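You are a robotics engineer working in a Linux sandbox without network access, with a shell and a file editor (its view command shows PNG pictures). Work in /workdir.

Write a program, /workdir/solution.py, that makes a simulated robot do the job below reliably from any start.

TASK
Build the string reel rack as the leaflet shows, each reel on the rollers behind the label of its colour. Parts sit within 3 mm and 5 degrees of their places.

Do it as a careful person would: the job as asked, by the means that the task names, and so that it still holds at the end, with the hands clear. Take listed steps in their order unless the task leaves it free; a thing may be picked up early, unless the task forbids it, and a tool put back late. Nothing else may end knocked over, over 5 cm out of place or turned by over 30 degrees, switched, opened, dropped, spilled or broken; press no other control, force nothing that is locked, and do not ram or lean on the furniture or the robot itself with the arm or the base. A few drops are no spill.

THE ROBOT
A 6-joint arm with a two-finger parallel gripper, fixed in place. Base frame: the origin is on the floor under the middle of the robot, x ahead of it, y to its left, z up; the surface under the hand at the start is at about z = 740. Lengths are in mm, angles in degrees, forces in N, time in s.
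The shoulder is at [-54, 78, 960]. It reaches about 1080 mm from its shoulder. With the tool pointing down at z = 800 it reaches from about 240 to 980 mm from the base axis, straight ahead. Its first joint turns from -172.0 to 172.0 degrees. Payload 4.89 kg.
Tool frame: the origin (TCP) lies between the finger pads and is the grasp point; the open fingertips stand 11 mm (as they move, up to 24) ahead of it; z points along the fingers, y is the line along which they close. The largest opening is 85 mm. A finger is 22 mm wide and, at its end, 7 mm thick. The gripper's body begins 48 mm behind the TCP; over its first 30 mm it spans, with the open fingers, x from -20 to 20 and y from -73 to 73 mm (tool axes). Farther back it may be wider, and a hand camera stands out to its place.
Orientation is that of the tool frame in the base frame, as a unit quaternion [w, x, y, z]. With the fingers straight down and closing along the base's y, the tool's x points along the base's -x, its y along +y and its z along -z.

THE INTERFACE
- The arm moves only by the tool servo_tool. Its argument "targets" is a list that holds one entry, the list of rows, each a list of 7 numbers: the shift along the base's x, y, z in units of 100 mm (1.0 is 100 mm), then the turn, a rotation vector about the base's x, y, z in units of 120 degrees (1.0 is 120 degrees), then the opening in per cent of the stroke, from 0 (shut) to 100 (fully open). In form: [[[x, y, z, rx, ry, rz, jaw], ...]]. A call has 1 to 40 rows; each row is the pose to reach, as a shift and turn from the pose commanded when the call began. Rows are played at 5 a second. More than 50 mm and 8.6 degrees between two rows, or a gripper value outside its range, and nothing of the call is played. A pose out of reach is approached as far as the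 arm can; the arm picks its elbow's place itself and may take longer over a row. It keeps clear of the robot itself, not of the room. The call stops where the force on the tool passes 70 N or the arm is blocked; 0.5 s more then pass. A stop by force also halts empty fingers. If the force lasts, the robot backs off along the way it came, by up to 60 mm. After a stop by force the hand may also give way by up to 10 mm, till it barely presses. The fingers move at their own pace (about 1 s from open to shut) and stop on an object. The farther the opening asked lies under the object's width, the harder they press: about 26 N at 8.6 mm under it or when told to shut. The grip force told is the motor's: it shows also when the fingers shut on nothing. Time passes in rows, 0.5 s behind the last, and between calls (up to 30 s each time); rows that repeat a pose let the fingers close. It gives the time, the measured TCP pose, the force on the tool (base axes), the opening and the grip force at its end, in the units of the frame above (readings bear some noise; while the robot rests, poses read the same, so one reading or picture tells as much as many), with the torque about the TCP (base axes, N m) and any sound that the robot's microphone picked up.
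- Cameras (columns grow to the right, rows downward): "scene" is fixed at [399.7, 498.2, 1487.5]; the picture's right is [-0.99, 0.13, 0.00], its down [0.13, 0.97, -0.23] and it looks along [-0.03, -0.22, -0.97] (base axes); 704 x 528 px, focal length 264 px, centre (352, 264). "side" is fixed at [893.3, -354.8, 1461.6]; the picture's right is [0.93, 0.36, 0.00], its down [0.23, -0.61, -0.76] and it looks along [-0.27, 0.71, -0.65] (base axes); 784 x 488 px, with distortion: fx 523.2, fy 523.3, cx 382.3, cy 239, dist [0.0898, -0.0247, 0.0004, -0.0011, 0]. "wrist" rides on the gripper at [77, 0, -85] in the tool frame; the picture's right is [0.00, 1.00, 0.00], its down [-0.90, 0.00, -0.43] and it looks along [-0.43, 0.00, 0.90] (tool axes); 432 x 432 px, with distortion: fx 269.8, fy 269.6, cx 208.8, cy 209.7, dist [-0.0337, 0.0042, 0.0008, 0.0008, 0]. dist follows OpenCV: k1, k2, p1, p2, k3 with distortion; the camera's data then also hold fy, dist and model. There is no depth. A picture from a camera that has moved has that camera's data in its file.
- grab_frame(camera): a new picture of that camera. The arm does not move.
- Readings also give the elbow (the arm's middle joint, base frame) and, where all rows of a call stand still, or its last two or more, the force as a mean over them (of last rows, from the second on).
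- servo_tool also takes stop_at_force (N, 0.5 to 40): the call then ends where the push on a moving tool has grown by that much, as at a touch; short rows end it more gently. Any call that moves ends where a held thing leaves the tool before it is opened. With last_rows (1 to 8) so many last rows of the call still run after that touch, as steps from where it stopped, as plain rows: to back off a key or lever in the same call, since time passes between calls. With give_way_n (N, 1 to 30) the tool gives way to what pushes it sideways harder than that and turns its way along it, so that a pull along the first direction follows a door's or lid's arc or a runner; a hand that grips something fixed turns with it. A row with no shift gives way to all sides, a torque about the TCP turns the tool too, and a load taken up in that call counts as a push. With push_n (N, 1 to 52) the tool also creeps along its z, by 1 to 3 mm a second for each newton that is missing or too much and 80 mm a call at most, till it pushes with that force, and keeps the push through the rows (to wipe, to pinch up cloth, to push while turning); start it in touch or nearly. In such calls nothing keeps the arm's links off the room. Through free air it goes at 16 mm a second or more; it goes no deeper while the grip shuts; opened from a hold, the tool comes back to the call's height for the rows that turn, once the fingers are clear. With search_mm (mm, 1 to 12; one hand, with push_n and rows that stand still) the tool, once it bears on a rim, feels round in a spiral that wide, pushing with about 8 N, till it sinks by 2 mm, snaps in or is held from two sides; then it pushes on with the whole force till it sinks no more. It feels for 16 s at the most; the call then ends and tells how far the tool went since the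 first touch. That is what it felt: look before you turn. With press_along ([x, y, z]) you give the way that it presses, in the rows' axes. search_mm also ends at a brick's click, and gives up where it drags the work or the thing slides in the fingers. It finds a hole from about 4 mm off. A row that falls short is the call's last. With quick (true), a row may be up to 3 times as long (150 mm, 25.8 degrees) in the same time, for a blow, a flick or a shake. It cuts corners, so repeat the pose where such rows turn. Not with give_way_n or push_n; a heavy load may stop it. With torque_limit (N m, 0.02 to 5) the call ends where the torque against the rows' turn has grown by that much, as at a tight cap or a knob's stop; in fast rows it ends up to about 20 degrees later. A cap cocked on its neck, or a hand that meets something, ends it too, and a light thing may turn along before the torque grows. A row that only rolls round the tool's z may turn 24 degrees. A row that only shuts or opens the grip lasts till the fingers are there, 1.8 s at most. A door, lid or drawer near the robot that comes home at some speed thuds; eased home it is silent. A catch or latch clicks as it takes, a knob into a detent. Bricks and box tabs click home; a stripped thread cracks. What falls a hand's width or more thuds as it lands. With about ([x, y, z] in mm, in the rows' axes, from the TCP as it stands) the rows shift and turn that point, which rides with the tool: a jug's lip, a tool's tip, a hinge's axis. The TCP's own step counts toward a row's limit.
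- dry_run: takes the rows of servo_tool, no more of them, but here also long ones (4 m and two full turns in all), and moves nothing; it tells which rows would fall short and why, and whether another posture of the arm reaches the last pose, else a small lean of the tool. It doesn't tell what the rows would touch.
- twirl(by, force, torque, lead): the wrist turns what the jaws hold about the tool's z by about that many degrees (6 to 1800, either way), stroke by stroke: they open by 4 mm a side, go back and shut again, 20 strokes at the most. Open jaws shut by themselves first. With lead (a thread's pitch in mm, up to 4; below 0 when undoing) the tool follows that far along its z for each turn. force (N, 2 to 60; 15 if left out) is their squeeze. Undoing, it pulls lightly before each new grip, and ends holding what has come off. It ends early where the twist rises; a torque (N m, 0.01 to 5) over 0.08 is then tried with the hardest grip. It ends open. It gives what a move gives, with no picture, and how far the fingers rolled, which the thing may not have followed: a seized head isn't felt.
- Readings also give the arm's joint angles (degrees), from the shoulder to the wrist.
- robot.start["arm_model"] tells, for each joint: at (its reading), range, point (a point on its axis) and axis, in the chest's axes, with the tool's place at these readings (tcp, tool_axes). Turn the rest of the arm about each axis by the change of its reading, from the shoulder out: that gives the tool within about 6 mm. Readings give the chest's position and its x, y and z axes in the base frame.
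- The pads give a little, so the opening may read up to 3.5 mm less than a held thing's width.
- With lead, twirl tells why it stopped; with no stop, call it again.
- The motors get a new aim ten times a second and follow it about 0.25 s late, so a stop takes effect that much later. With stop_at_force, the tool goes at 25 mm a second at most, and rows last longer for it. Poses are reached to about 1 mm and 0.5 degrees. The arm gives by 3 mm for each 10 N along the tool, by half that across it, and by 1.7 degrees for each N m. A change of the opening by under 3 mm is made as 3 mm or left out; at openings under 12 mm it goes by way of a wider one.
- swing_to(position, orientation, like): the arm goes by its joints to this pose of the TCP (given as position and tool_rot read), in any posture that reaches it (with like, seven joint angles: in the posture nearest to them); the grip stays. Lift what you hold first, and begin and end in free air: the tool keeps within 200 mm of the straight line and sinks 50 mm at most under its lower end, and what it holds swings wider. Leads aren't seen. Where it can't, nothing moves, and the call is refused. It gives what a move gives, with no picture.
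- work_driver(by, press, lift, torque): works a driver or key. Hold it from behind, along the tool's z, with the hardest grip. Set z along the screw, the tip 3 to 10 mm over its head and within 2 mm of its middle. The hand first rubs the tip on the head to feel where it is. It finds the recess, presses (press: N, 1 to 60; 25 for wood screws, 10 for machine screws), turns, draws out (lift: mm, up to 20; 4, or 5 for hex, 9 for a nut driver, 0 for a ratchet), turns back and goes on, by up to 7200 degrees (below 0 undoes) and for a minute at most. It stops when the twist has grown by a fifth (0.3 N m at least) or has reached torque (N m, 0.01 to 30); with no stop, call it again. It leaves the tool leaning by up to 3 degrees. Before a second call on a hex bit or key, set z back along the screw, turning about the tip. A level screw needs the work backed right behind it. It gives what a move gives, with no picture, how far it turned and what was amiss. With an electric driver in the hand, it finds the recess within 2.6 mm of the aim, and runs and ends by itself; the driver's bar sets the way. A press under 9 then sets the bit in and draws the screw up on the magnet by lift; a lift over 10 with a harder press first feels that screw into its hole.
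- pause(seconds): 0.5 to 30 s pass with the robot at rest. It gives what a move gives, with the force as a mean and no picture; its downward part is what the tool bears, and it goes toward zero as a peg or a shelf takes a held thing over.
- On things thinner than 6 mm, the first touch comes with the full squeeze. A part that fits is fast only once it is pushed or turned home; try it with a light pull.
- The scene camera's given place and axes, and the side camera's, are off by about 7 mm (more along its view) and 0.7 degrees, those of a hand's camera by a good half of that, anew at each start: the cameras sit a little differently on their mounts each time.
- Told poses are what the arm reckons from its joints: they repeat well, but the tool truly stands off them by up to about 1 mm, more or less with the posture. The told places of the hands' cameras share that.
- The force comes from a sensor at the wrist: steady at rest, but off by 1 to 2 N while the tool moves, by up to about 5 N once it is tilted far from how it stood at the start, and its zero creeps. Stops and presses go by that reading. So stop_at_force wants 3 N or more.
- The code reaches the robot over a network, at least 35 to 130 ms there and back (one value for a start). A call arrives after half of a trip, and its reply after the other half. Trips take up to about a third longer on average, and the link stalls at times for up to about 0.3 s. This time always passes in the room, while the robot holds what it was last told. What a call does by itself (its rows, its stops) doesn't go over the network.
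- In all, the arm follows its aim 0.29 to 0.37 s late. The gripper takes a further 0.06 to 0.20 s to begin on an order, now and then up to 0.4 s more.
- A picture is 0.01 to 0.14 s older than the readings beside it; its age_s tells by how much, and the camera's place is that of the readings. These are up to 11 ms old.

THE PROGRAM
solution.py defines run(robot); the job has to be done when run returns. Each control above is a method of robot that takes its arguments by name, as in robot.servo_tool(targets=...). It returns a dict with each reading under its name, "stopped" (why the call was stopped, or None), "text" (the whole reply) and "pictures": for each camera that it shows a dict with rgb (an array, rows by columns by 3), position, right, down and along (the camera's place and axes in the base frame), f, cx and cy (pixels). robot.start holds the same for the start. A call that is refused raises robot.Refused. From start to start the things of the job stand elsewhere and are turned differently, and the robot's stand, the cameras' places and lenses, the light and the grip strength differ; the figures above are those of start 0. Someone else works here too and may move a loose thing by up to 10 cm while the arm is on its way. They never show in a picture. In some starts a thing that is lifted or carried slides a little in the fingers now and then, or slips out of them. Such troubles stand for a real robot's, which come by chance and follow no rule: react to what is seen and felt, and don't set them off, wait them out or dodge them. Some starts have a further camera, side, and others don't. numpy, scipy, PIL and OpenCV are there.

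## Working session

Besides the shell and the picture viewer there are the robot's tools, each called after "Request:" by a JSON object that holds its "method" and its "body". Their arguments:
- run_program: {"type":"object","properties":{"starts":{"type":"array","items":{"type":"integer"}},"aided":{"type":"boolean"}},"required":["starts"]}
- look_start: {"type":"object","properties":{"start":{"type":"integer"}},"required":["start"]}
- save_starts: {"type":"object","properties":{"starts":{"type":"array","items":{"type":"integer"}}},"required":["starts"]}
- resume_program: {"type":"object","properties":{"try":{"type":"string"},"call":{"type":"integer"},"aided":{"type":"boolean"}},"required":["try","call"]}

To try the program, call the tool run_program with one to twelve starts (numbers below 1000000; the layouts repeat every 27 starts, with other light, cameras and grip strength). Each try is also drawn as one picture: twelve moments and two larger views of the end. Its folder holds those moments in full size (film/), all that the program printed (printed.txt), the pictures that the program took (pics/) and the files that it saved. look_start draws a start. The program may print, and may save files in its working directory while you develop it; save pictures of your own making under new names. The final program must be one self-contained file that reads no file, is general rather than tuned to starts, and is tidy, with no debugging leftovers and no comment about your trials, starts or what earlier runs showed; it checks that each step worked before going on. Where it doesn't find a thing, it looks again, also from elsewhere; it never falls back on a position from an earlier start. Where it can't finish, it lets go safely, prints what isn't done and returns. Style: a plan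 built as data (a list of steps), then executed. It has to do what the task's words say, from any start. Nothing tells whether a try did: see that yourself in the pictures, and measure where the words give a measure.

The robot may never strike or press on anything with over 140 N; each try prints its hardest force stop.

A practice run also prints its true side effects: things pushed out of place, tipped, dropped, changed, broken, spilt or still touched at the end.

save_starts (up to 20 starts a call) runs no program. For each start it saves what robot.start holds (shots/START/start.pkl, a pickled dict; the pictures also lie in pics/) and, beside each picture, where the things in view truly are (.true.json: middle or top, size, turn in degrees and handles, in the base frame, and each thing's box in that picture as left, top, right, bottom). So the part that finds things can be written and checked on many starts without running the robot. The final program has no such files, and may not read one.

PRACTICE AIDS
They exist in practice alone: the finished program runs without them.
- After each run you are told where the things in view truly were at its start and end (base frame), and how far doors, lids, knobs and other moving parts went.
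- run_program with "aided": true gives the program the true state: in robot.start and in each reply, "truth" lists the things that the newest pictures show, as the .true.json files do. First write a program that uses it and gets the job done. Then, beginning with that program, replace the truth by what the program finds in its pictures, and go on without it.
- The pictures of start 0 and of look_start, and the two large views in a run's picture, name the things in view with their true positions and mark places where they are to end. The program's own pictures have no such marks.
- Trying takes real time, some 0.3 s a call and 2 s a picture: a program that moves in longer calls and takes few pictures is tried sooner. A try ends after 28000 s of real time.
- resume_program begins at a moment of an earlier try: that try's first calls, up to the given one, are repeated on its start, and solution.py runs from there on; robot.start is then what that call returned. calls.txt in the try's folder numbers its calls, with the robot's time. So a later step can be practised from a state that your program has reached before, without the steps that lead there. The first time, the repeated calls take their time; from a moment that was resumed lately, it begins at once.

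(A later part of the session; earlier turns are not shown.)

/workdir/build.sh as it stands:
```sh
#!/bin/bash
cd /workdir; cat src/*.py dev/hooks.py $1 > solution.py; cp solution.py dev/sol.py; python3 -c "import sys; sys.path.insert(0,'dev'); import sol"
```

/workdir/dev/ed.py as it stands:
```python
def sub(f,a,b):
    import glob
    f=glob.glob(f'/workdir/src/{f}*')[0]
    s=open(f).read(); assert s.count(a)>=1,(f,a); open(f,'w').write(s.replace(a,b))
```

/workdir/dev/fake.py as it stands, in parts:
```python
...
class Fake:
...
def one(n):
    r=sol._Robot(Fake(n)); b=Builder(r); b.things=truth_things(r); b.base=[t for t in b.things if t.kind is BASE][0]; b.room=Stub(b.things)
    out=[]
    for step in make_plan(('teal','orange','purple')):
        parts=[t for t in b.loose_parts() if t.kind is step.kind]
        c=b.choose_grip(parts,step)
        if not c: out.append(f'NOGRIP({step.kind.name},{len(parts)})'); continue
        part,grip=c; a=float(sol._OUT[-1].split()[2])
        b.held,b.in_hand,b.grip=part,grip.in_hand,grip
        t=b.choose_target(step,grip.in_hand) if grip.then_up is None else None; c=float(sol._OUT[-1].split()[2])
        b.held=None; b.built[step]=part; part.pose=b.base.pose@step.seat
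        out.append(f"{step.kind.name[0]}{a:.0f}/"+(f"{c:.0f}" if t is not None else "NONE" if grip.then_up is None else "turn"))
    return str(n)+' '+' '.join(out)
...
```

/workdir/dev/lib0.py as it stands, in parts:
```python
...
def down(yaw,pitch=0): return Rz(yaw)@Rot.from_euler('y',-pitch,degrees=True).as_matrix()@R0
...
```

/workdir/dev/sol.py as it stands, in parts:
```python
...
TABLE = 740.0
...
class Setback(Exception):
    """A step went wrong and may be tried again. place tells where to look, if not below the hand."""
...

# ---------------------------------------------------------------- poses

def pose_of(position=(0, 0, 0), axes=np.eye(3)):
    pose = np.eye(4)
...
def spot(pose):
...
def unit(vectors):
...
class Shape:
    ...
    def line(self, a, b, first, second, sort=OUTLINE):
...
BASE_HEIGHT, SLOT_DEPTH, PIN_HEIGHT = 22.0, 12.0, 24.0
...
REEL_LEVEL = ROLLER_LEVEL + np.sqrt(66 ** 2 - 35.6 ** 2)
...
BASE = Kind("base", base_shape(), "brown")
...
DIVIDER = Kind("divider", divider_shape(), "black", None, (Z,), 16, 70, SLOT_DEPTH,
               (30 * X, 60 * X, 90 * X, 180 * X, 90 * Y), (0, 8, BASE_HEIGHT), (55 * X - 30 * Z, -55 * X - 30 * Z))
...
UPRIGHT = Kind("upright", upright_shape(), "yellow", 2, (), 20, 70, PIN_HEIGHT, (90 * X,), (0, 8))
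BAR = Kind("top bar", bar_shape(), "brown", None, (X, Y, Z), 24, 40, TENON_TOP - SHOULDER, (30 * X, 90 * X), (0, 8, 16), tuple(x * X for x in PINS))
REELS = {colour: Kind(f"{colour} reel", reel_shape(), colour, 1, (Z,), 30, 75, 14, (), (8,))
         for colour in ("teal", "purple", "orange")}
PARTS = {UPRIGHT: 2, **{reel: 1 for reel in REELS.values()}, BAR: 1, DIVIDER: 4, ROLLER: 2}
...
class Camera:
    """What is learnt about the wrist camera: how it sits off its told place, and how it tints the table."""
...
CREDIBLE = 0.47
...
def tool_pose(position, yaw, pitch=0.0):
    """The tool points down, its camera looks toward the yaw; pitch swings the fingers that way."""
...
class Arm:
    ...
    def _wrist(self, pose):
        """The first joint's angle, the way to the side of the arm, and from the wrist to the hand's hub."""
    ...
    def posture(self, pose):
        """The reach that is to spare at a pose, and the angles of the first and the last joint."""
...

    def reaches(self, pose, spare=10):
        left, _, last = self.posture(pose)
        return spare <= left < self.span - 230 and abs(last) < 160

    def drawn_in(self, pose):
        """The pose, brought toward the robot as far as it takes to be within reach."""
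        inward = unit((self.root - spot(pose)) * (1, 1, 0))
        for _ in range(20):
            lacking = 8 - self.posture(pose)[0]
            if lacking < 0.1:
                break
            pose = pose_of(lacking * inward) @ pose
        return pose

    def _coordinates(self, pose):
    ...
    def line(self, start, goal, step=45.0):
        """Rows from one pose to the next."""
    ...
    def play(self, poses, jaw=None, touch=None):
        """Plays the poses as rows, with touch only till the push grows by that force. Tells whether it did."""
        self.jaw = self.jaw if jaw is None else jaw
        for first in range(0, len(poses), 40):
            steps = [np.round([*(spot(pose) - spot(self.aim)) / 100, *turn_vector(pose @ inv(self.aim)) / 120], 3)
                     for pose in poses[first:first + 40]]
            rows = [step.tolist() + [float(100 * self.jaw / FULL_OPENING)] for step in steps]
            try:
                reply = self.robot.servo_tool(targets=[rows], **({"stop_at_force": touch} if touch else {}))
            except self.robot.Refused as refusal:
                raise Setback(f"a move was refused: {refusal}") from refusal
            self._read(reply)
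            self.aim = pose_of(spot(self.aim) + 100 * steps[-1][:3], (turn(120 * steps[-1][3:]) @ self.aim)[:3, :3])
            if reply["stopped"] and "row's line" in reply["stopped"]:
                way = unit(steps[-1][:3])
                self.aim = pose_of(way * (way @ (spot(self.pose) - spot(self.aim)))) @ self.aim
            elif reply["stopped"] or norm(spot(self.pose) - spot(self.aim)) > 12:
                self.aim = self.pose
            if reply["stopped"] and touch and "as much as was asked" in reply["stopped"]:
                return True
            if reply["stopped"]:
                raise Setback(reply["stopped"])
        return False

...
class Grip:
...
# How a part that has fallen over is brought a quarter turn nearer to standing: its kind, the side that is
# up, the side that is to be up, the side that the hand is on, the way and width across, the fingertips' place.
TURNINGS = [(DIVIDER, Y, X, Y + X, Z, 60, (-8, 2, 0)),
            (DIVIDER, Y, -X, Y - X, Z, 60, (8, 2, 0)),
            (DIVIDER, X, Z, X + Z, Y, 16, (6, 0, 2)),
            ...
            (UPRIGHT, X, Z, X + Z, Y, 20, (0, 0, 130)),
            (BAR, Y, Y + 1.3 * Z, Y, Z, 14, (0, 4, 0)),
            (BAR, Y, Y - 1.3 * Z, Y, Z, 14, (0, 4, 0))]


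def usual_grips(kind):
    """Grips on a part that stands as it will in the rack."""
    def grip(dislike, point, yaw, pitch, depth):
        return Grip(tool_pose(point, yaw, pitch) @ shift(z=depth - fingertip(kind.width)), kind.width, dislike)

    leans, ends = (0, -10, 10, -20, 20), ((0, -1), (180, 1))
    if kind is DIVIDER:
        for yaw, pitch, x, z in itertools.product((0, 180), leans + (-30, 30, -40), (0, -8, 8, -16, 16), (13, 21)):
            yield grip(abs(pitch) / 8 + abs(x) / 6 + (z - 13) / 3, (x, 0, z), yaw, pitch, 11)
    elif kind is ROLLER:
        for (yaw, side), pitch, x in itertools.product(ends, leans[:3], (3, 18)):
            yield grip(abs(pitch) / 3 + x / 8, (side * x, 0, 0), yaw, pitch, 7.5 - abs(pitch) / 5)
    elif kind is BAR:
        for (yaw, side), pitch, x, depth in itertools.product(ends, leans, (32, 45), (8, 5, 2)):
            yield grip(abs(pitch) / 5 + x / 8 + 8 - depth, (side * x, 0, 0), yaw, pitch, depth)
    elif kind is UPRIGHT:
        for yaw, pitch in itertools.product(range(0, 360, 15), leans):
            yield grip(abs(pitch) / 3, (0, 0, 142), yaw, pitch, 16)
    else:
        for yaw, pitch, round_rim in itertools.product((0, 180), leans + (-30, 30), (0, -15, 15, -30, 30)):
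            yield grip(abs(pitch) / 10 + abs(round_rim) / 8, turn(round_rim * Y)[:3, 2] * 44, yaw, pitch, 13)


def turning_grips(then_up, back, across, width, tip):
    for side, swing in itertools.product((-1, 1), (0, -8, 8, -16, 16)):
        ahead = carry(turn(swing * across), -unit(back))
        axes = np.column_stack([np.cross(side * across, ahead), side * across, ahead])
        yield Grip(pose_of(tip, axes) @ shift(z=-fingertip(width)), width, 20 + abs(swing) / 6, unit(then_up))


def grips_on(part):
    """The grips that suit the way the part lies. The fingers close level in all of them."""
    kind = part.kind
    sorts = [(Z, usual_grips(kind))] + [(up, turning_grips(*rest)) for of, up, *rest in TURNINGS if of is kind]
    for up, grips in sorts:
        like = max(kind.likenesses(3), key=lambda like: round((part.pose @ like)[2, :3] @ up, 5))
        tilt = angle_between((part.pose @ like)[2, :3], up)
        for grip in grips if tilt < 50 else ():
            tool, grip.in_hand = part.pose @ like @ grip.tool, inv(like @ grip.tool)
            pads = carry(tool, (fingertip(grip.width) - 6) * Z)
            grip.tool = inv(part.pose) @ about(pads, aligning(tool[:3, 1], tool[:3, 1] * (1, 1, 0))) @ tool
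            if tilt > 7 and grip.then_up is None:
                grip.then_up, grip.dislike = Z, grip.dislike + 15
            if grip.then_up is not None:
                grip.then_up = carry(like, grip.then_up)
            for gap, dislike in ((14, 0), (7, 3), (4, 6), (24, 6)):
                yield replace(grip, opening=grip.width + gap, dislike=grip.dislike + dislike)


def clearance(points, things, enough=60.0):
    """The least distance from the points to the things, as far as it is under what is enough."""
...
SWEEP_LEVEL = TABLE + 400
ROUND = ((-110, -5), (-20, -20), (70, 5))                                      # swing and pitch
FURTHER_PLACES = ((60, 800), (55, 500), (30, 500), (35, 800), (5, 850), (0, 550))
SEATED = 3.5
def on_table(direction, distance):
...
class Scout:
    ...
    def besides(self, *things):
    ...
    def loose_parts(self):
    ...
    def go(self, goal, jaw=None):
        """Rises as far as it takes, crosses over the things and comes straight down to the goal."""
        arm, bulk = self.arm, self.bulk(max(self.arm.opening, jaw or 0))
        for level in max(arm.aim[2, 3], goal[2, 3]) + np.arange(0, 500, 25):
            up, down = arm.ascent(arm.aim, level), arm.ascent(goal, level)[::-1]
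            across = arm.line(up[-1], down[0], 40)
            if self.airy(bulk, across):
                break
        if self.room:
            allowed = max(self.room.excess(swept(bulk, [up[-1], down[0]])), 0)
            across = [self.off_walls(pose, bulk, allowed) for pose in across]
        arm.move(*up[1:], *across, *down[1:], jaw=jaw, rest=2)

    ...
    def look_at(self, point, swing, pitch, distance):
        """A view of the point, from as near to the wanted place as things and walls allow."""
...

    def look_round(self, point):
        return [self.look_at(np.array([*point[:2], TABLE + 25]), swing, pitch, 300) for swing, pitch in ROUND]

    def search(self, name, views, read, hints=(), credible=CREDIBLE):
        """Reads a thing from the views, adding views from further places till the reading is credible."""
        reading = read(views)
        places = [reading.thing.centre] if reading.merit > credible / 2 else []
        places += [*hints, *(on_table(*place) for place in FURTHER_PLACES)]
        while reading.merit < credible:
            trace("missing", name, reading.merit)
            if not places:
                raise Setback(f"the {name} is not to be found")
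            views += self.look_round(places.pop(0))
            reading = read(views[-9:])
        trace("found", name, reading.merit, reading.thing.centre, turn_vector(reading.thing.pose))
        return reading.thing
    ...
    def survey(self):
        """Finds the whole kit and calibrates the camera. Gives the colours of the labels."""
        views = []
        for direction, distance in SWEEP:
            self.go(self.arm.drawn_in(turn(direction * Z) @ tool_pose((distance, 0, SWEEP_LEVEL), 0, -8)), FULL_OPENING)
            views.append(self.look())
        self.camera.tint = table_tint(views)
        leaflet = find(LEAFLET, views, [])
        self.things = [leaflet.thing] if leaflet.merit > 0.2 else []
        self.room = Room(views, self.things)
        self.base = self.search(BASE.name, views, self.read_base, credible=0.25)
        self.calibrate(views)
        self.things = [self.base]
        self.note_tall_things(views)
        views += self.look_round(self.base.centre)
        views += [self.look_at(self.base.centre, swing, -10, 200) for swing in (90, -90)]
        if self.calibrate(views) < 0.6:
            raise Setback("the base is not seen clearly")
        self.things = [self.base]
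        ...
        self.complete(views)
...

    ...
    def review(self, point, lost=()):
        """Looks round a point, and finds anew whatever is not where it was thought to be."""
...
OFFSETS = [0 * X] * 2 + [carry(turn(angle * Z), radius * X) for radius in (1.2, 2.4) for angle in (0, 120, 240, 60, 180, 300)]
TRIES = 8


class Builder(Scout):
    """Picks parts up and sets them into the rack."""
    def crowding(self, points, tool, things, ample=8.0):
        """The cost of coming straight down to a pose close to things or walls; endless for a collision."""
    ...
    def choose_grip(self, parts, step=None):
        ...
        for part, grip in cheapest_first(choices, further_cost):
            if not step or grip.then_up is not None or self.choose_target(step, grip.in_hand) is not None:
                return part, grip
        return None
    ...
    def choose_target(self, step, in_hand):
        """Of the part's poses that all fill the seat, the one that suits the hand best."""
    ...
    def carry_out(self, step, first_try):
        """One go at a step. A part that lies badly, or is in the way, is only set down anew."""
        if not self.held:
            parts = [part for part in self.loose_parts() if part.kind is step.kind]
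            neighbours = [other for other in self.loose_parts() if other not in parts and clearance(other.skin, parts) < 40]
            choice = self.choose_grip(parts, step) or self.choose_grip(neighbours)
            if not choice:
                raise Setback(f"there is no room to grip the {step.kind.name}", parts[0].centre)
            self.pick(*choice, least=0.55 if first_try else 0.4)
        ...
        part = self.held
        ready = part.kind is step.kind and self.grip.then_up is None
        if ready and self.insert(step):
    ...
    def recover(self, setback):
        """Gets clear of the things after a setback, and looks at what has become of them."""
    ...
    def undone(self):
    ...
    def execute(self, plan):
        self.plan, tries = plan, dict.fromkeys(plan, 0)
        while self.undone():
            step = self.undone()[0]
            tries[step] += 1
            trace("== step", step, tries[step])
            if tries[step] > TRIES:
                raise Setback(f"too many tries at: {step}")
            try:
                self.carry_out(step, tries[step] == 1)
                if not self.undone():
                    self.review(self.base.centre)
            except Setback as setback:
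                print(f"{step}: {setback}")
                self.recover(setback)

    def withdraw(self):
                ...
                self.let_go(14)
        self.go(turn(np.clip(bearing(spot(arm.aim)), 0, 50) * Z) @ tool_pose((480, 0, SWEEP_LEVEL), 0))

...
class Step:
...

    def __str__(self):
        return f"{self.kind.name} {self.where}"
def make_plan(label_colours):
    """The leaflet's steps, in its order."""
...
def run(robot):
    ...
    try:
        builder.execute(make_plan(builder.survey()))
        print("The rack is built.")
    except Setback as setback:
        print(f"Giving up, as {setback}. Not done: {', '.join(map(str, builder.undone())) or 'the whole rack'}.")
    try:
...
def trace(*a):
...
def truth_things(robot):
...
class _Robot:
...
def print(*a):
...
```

Request:
{"method": "run_program", "body": {"starts": [10,25], "aided": true}}

```text
start 10: the program ran to its end; ended at 14 s after 42 calls; force stops 0; side effects: none; picture: runs/014_start10/film.png
truly, at the start (base frame, mm): reel rack base middle [674.0, 328.0, 763.0], turned 145.0 degrees; black divider middle [474.0, 769.0, 778.0], turned -64.0 degrees; black divider middle [601.0, 709.0, 770.0], turned 51.0 degrees; black divider middle [444.0, 683.0, 778.0], turned 130.0 degrees; black divider middle [540.0, 614.0, 778.0], turned -47.0 degrees; steel roller middle [345.0, 503.0, 758.0], turned -137.0 degrees; yellow upright middle [552.0, 543.0, 841.0], turned -47.0 degrees; steel roller middle [385.0, 541.0, 758.0], turned -137.0 degrees; yellow upright middle [603.0, 591.0, 841.0], turned -47.0 degrees; wooden top bar middle [427.0, 581.0, 763.0], turned -47.0 degrees; teal string reel middle [902.0, 167.0, 808.0], turned -135.0 degrees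; orange string reel middle [952.0, 117.0, 808.0], turned -135.0 degrees; purple string reel middle [856.0, 219.0, 808.0], turned -135.0 degrees
truly, at the end (base frame, mm): reel rack base middle [674.0, 328.0, 763.0], turned 145.0 degrees; black divider middle [474.0, 769.0, 778.0], turned -64.0 degrees; black divider middle [601.0, 709.0, 770.0], turned 51.0 degrees; black divider middle [444.0, 683.0, 778.0], turned 130.0 degrees; black divider middle [540.0, 614.0, 778.0], turned -47.0 degrees; steel roller middle [345.0, 503.0, 758.0], turned -137.0 degrees; yellow upright middle [552.0, 543.0, 841.0], turned -47.0 degrees; steel roller middle [385.0, 541.0, 758.0], turned -137.0 degrees; yellow upright middle [603.0, 591.0, 841.0], turned -47.0 degrees; wooden top bar middle [427.0, 581.0, 763.0], turned -47.0 degrees; teal string reel middle [902.0, 167.0, 808.0], turned -135.0 degrees; orange string reel middle [952.0, 117.0, 808.0], turned -135.0 degrees; purple string reel middle [856.0, 219.0, 808.0], turned -135.0 degrees
would fall short: row 28 (row 28: the arm would meet the robot's body; short by 12.0 mm and 0.0 degrees; no clear posture reaches the last pose from here; it does with the tool turned by [-4.0, -14.0, 0.0] degrees about the base axes)
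80 780:245(s body) 900:305(s body) 1020:365(s body) 1140:380(s body) 1260:350(s body)
70 780:275(s body) 900:335(s body) 1020:395(s body) 1140:410(s body) 1260:380(s body)
60 780:290(s body) 900:335(s body) 1020:395(s body) 1140:410(s body) 1260:380(s body)
45 780:305(s body) 900:ok 1020:ok 1140:ok 1260:ok
30 780:305(s body) 900:245(s body) 1020:ok 1140:ok 1260:ok
10 780:320(s body) 900:245(s body) 1020:ok 1140:ok 1260:ok
-10 780:320(s body) 900:245(s body) 1020:ok 1140:ok 1260:ok

start 25: the program ran to its end; ended at 17 s after 42 calls; force stops 0; side effects: none; picture: runs/014_start25/film.png
truly, at the start (base frame, mm): reel rack base middle [619.0, 242.0, 763.0], turned -123.0 degrees; black divider middle [412.0, 617.0, 778.0], turned -45.0 degrees; black divider middle [496.0, 549.0, 778.0], turned 50.0 degrees; black divider middle [574.0, 623.0, 770.0], turned 83.0 degrees; black divider middle [351.0, 679.0, 770.0], turned -164.0 degrees; steel roller middle [339.0, 382.0, 758.0], turned -135.0 degrees; yellow upright middle [545.0, 428.0, 841.0], turned -45.0 degrees; steel roller middle [378.0, 421.0, 758.0], turned -135.0 degrees; yellow upright middle [595.0, 477.0, 841.0], turned -45.0 degrees; wooden top bar middle [419.0, 462.0, 763.0], turned -45.0 degrees; teal string reel middle [867.0, 61.0, 808.0], turned -135.0 degrees; orange string reel middle [916.0, 11.0, 808.0], turned -135.0 degrees; purple string reel middle [820.0, 113.0, 808.0], turned -135.0 degrees
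truly, at the end (base frame, mm): reel rack base middle [619.0, 242.0, 763.0], turned -123.0 degrees; black divider middle [412.0, 617.0, 778.0], turned -45.0 degrees; black divider middle [496.0, 549.0, 778.0], turned 50.0 degrees; black divider middle [574.0, 623.0, 770.0], turned 83.0 degrees; black divider middle [351.0, 679.0, 770.0], turned -164.0 degrees; steel roller middle [339.0, 382.0, 758.0], turned -135.0 degrees; yellow upright middle [545.0, 428.0, 841.0], turned -45.0 degrees; steel roller middle [378.0, 421.0, 758.0], turned -135.0 degrees; yellow upright middle [595.0, 477.0, 841.0], turned -45.0 degrees; wooden top bar middle [419.0, 462.0, 763.0], turned -45.0 degrees; teal string reel middle [867.0, 61.0, 808.0], turned -135.0 degrees; orange string reel middle [916.0, 11.0, 808.0], turned -135.0 degrees; purple string reel middle [820.0, 113.0, 808.0], turned -135.0 degrees
would fall short: row 27, 28 (row 27: the arm would meet the robot's body; short by 14.0 mm and 0.0 degrees; no clear posture reaches the last pose from here; it does with the tool turned by [-12.0, -9.0, 0.0] degrees about the base axes)
80 780:260(s body) 900:320(s body) 1020:380(s body) 1140:395(s body) 1260:365(s body)
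70 780:275(s body) 900:335(s body) 1020:395(s body) 1140:410(s body) 1260:380(s body)
60 780:290(s body) 900:335(s body) 1020:395(s body) 1140:410(s body) 1260:380(s body)
45 780:305(s body) 900:ok 1020:ok 1140:ok 1260:ok
30 780:305(s body) 900:245(s body) 1020:ok 1140:ok 1260:ok
10 780:320(s body) 900:245(s body) 1020:ok 1140:ok 1260:ok
-10 780:320(s body) 900:245(s body) 1020:ok 1140:ok 1260:ok
```

```bash
cd /workdir; sed -i 's/drawn_in/within_reach/g' src/*.py; cd dev; python3 - <<'E'
from ed import sub
sub('10','''

# ---------------------------------------------------------------- poses''','''

class Failure(Exception):
    """The job cannot be finished."""


# ---------------------------------------------------------------- poses''')
sub('50','''    def reaches(self, pose, spare=10):
        left, _, last = self.posture(pose)
        return spare <= left < self.span - 230 and abs(last) < 160

    def within_reach(self, pose):
        """The pose, brought toward the robot as far as it takes to be within reach."""
        inward = unit((self.root - spot(pose)) * (1, 1, 0))
        for _ in range(20):
            lacking = 8 - self.posture(pose)[0]
            if lacking < 0.1:
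                break
            pose = pose_of(lacking * inward) @ pose
        return pose
''','''    def cramp(self, pose):
        """How much too near a pose is: low down the hand would meet the robot's body, high up the upper arm."""
        hub = self._wrist(pose)[1]
        return max(np.interp(hub[2] - self.tool_length, (780, 1040), (340, 440)) - norm(hub[:2]), 0)

    def reaches(self, pose):
        spare, _, last = self.posture(pose)
        return spare > 10 and abs(last) < 160 and not self.cramp(pose)

    def within_reach(self, pose):
        """The pose, shifted toward or away from the robot as far as it takes to be within reach."""
        inward = unit((self.root - self._wrist(pose)[1]) * (1, 1, 0))
        for _ in range(20):
            lacking = max(8 - self.posture(pose)[0], 0) - self.cramp(pose)
            if abs(lacking) < 0.1:
                break
            pose = pose_of(lacking * inward) @ pose
        return pose
''')
sub('50','''            if reply["stopped"] and "row's line" in reply["stopped"]:
                way = unit(steps[-1][:3])
                self.aim = pose_of(way * (way @ (spot(self.pose) - spot(self.aim)))) @ self.aim
            elif reply["stopped"] or norm(spot(self.pose) - spot(self.aim)) > 12:
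                self.aim = self.pose
            if reply["stopped"] and touch and "as much as was asked" in reply["stopped"]:
                return True
            if reply["stopped"]:
                raise Setback(reply["stopped"])
''','''            stop = reply["stopped"] or ("a pose was out of reach" if "out of reach" in reply["text"] else "")
            if "row's line" in stop:
                way = unit(steps[-1][:3])
                self.aim = pose_of(way * (way @ (spot(self.pose) - spot(self.aim)))) @ self.aim
            elif stop or norm(spot(self.pose) - spot(self.aim)) > 12:
                self.aim = self.pose
            if touch and "as much as was asked" in stop:
                return True
            if stop:
                raise Setback(stop.split(";")[0])
''')
sub('70',"across = arm.line(up[-1], down[0], 40)","across = [arm.within_reach(pose) for pose in arm.line(up[-1], down[0], 40)]")
sub('70','''ROUND = ((-110, -5), (-20, -20), (70, 5))                                      # swing and pitch
''','''ROUND = ((-110, -5, 300), (-20, -20, 300), (70, 5, 300))                       # swing, pitch and distance
CLOSE = ((100, -10, 210), (10, -5, 210), (-80, -10, 210))
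''')
sub('70','''    def look_round(self, point):
        return [self.look_at(np.array([*point[:2], TABLE + 25]), swing, pitch, 300) for swing, pitch in ROUND]

    def search(self, name, views, read, hints=(), credible=CREDIBLE):
        """Reads a thing from the views, adding views from further places till the reading is credible."""
        reading = read(views)
        places = [reading.thing.centre] if reading.merit > credible / 2 else []
        places += [*hints, *(on_table(*place) for place in FURTHER_PLACES)]
        while reading.merit < credible:
            trace("missing", name, reading.merit)
            if not places:
                raise Setback(f"the {name} is not to be found")
            views += self.look_round(places.pop(0))
            reading = read(views[-9:])
''','''    def look_round(self, point, stands=ROUND):
        return [self.look_at(np.array([*point[:2], TABLE + 25]), *stand) for stand in stands]

    def search(self, name, views, read, hints=(), credible=CREDIBLE):
        """Reads a thing from the views, and adds views till the reading is credible.

        A weak reading gets a closer look, and gains credit with each other place that shows nothing better.
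        """
        reading, examined = read(views), []
        places = [*hints, *(on_table(*place) for place in FURTHER_PLACES)]
        while reading.merit < credible:
            trace("missing", name, reading.merit)
            if reading.merit > credible / 2 and all(norm(reading.thing.centre - point) > 60 for point in examined):
                examined.append(reading.thing.centre)
                views += self.look_round(reading.thing.centre, CLOSE)
            elif places:
                views += self.look_round(places.pop(0))
                credible *= 0.94
            else:
                raise Failure(f"the {name} is not to be found")
            reading = max(reading, read(views[-6:]))
''')
sub('70','''        views += self.look_round(self.base.centre)
        views += [self.look_at(self.base.centre, swing, -10, 200) for swing in (90, -90)]
''','''        views += self.look_round(self.base.centre, ROUND + CLOSE)
''')
sub('70','''        views = []
        for direction''','''        views, self.base, self.camera = [], None, Camera()
        for direction''')
sub('20','30, 75, 14, (), (8,))','30, 75, 14, (), (8, BASE_HEIGHT + REEL_LEVEL - 60))')
sub('60','''            (BAR, Y, Y + 1.3 * Z, Y, Z, 14, (0, 4, 0)),
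            (BAR, Y, Y - 1.3 * Z, Y, Z, 14, (0, 4, 0))]
''','''            *((BAR, Y, Y + side * 1.3 * Z, Y, Z, 14, (x, 4, 0)) for side in (-1, 1) for x in (0, -70, 70)),
            (DIVIDER, Y, Y, Y, Z, 60, (0, -4, 0)),
            (DIVIDER, X, X, X, Y, 16, (25, 0, 0)),
            (DIVIDER, -Z, -Z, -Z, Y, 16, (0, 0, 0)),
            (UPRIGHT, X, X, X, Y, 20, (-7, 0, 90))]
''')
sub('60','''# up, the side that is to be up, the side that the hand is on, the way and width across, the fingertips' place.
''','''# up, the side that is to be up, the side that the hand is on, the way and width across, the fingertips' place.
# The last ones only carry it to where there is room for that.
''')
sub('60','''def turning_grips(then_up, back, across, width, tip):
''','''def turning_grips(kind, up, then_up, back, across, width, tip):
    dislike = (45 if (up == then_up).all() else 20) + norm(tip - kind.shape.centre) / 10
''')
sub('60','width, 20 + abs(swing) / 6,','width, dislike + abs(swing) / 6,')
sub('60','turning_grips(*rest)','turning_grips(kind, up, *rest)')
sub('60','''(0, -8, 8, -16, 16), (13, 21)):
            yield grip(abs(pitch) / 8 + abs(x) / 6 + (z - 13) / 3,''','''(0, -8, 8, -16, 16), (1, 11, 21)):
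            yield grip(abs(pitch) / 8 + abs(x) / 6 + z / 4,''')
sub('80','TRIES = 8','TRIES = 12')
sub('80','''            if not step or grip.then_up is not None or self.choose_target(step, grip.in_hand) is not None:
''','''            if not (step and step.takes(part, grip)) or self.choose_target(step, grip.in_hand) is not None:
''')
sub('80','''            parts = [part for part in self.loose_parts() if part.kind is step.kind]
''','''            strays = [part for part in self.loose_parts() if clearance(part.skin, [self.base, *self.built.values()]) < 6]
            parts = strays or [part for part in self.loose_parts() if part.kind is step.kind]
''')
sub('80','grip the {step.kind.name}"','grip the {parts[0].kind.name}"')
sub('80','ready = part.kind is step.kind and self.grip.then_up is None','ready = step.takes(part, self.grip)')
sub('80','''    def __str__(self):''','''    def takes(self, part, grip):
        return part.kind is self.kind and grip.then_up is None

    def __str__(self):''')
sub('80','''        self.plan, tries = plan, dict.fromkeys(plan, 0)
        while self.undone():
            step = self.undone()[0]
            tries[step] += 1
            trace("== step", step, tries[step])
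            if tries[step] > TRIES:
                raise Setback(f"too many tries at: {step}")
            try:
                self.carry_out(step, tries[step] == 1)
                if not self.undone():
                    self.review(self.base.centre)
            except Setback as setback:
                print(f"{step}: {setback}")
                self.recover(setback)
''','''        self.plan, tries = plan, dict.fromkeys(plan, 0)
        while self.undone():
            step = self.undone()[0]
            tries[step] += 1
            trace("== step", step, tries[step])
            if tries[step] > TRIES:
                raise Failure(f"{TRIES} tries did not get the {step}")
            try:
                self.carry_out(step, tries[step] == 1)
                if not self.undone():
                    self.review(self.base.centre)
            except Setback as setback:
                print(f"{step}: {setback}")
                persist(self.recover, setback)
''')
sub('80','''class Builder(Scout):''','''def persist(action, *arguments):
    """Does the action, starting it anew after a setback or two."""
    for _ in range(3):
        try:
            return action(*arguments)
        except Setback as setback:
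            print(f"{action.__name__}: {setback}")
    raise Failure("the setbacks do not end")


class Builder(Scout):''')
sub('80','''make_plan(builder.survey()))
        print("The rack is built.")
    except Setback as setback:
        print(f"Giving up, as {setback}.''','''make_plan(persist(builder.survey)))
        print("The rack is built.")
    except Failure as failure:
        print(f"Giving up, as {failure}.''')
sub('80','''tool_pose((480, 0, SWEEP_LEVEL), 0)''','''tool_pose((520, 0, SWEEP_LEVEL), 0)''')
E
grep -n "choose_target" ../src/80*
```

```text
52:            if not (step and step.takes(part, grip)) or self.choose_target(step, grip.in_hand) is not None:
136:    def choose_target(self, step, in_hand):
152:        arm, kind, target = self.arm, step.kind, self.choose_target(step, self.in_hand)
```

```bash
cd /workdir/dev; python3 - <<'E'
from ed import sub
sub('80','self.choose_target(step, grip.in_hand)','self.choose_target(step, part, grip.in_hand)')
sub('80','def choose_target(self, step, in_hand)','def choose_target(self, step, part, in_hand)')
sub('80','self.choose_target(step, self.in_hand)','self.choose_target(step, self.held, self.in_hand)')
sub('80','self.crowding(hand, choice[0], self.besides())','self.crowding(hand, choice[0], self.besides(part))')
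E
cd ..; ./build.sh; cd dev; sed -i 's/b.choose_target(step,grip.in_hand)/b.choose_target(step,part,grip.in_hand)/' fake.py; cat > t.py <<'E'
from fake import *
print(one(2)); print(one(17))
o=[]
for n in range(27):
    ts=truth_things(sol._Robot(Fake(n))); B=[t for t in ts if t.kind is BASE]
    o.append(round(min(clearance(t.skin,B) for t in ts if t.kind in PARTS)))
print(o)
E
python3 t.py
```

```text
2 d4/4 d2/2 d2/2 d4/4 r4/4 r5/5 t1/1 o3/3 p3/3 u3/3 u0/0 t0/0
17 d4/4 d1/1 d2/2 d29/turn r5/5 r5/5 t1/1 o2/2 p2/2 u2/2 u1/1 t1/1
[41, 28, 60, 59, 40, 42, 60, 60, 52, 43, 54, 60, 53, 39, 39, 27, 60, 55, 55, 60, 60, 44, 60, 38, 48, 60, 60]
```

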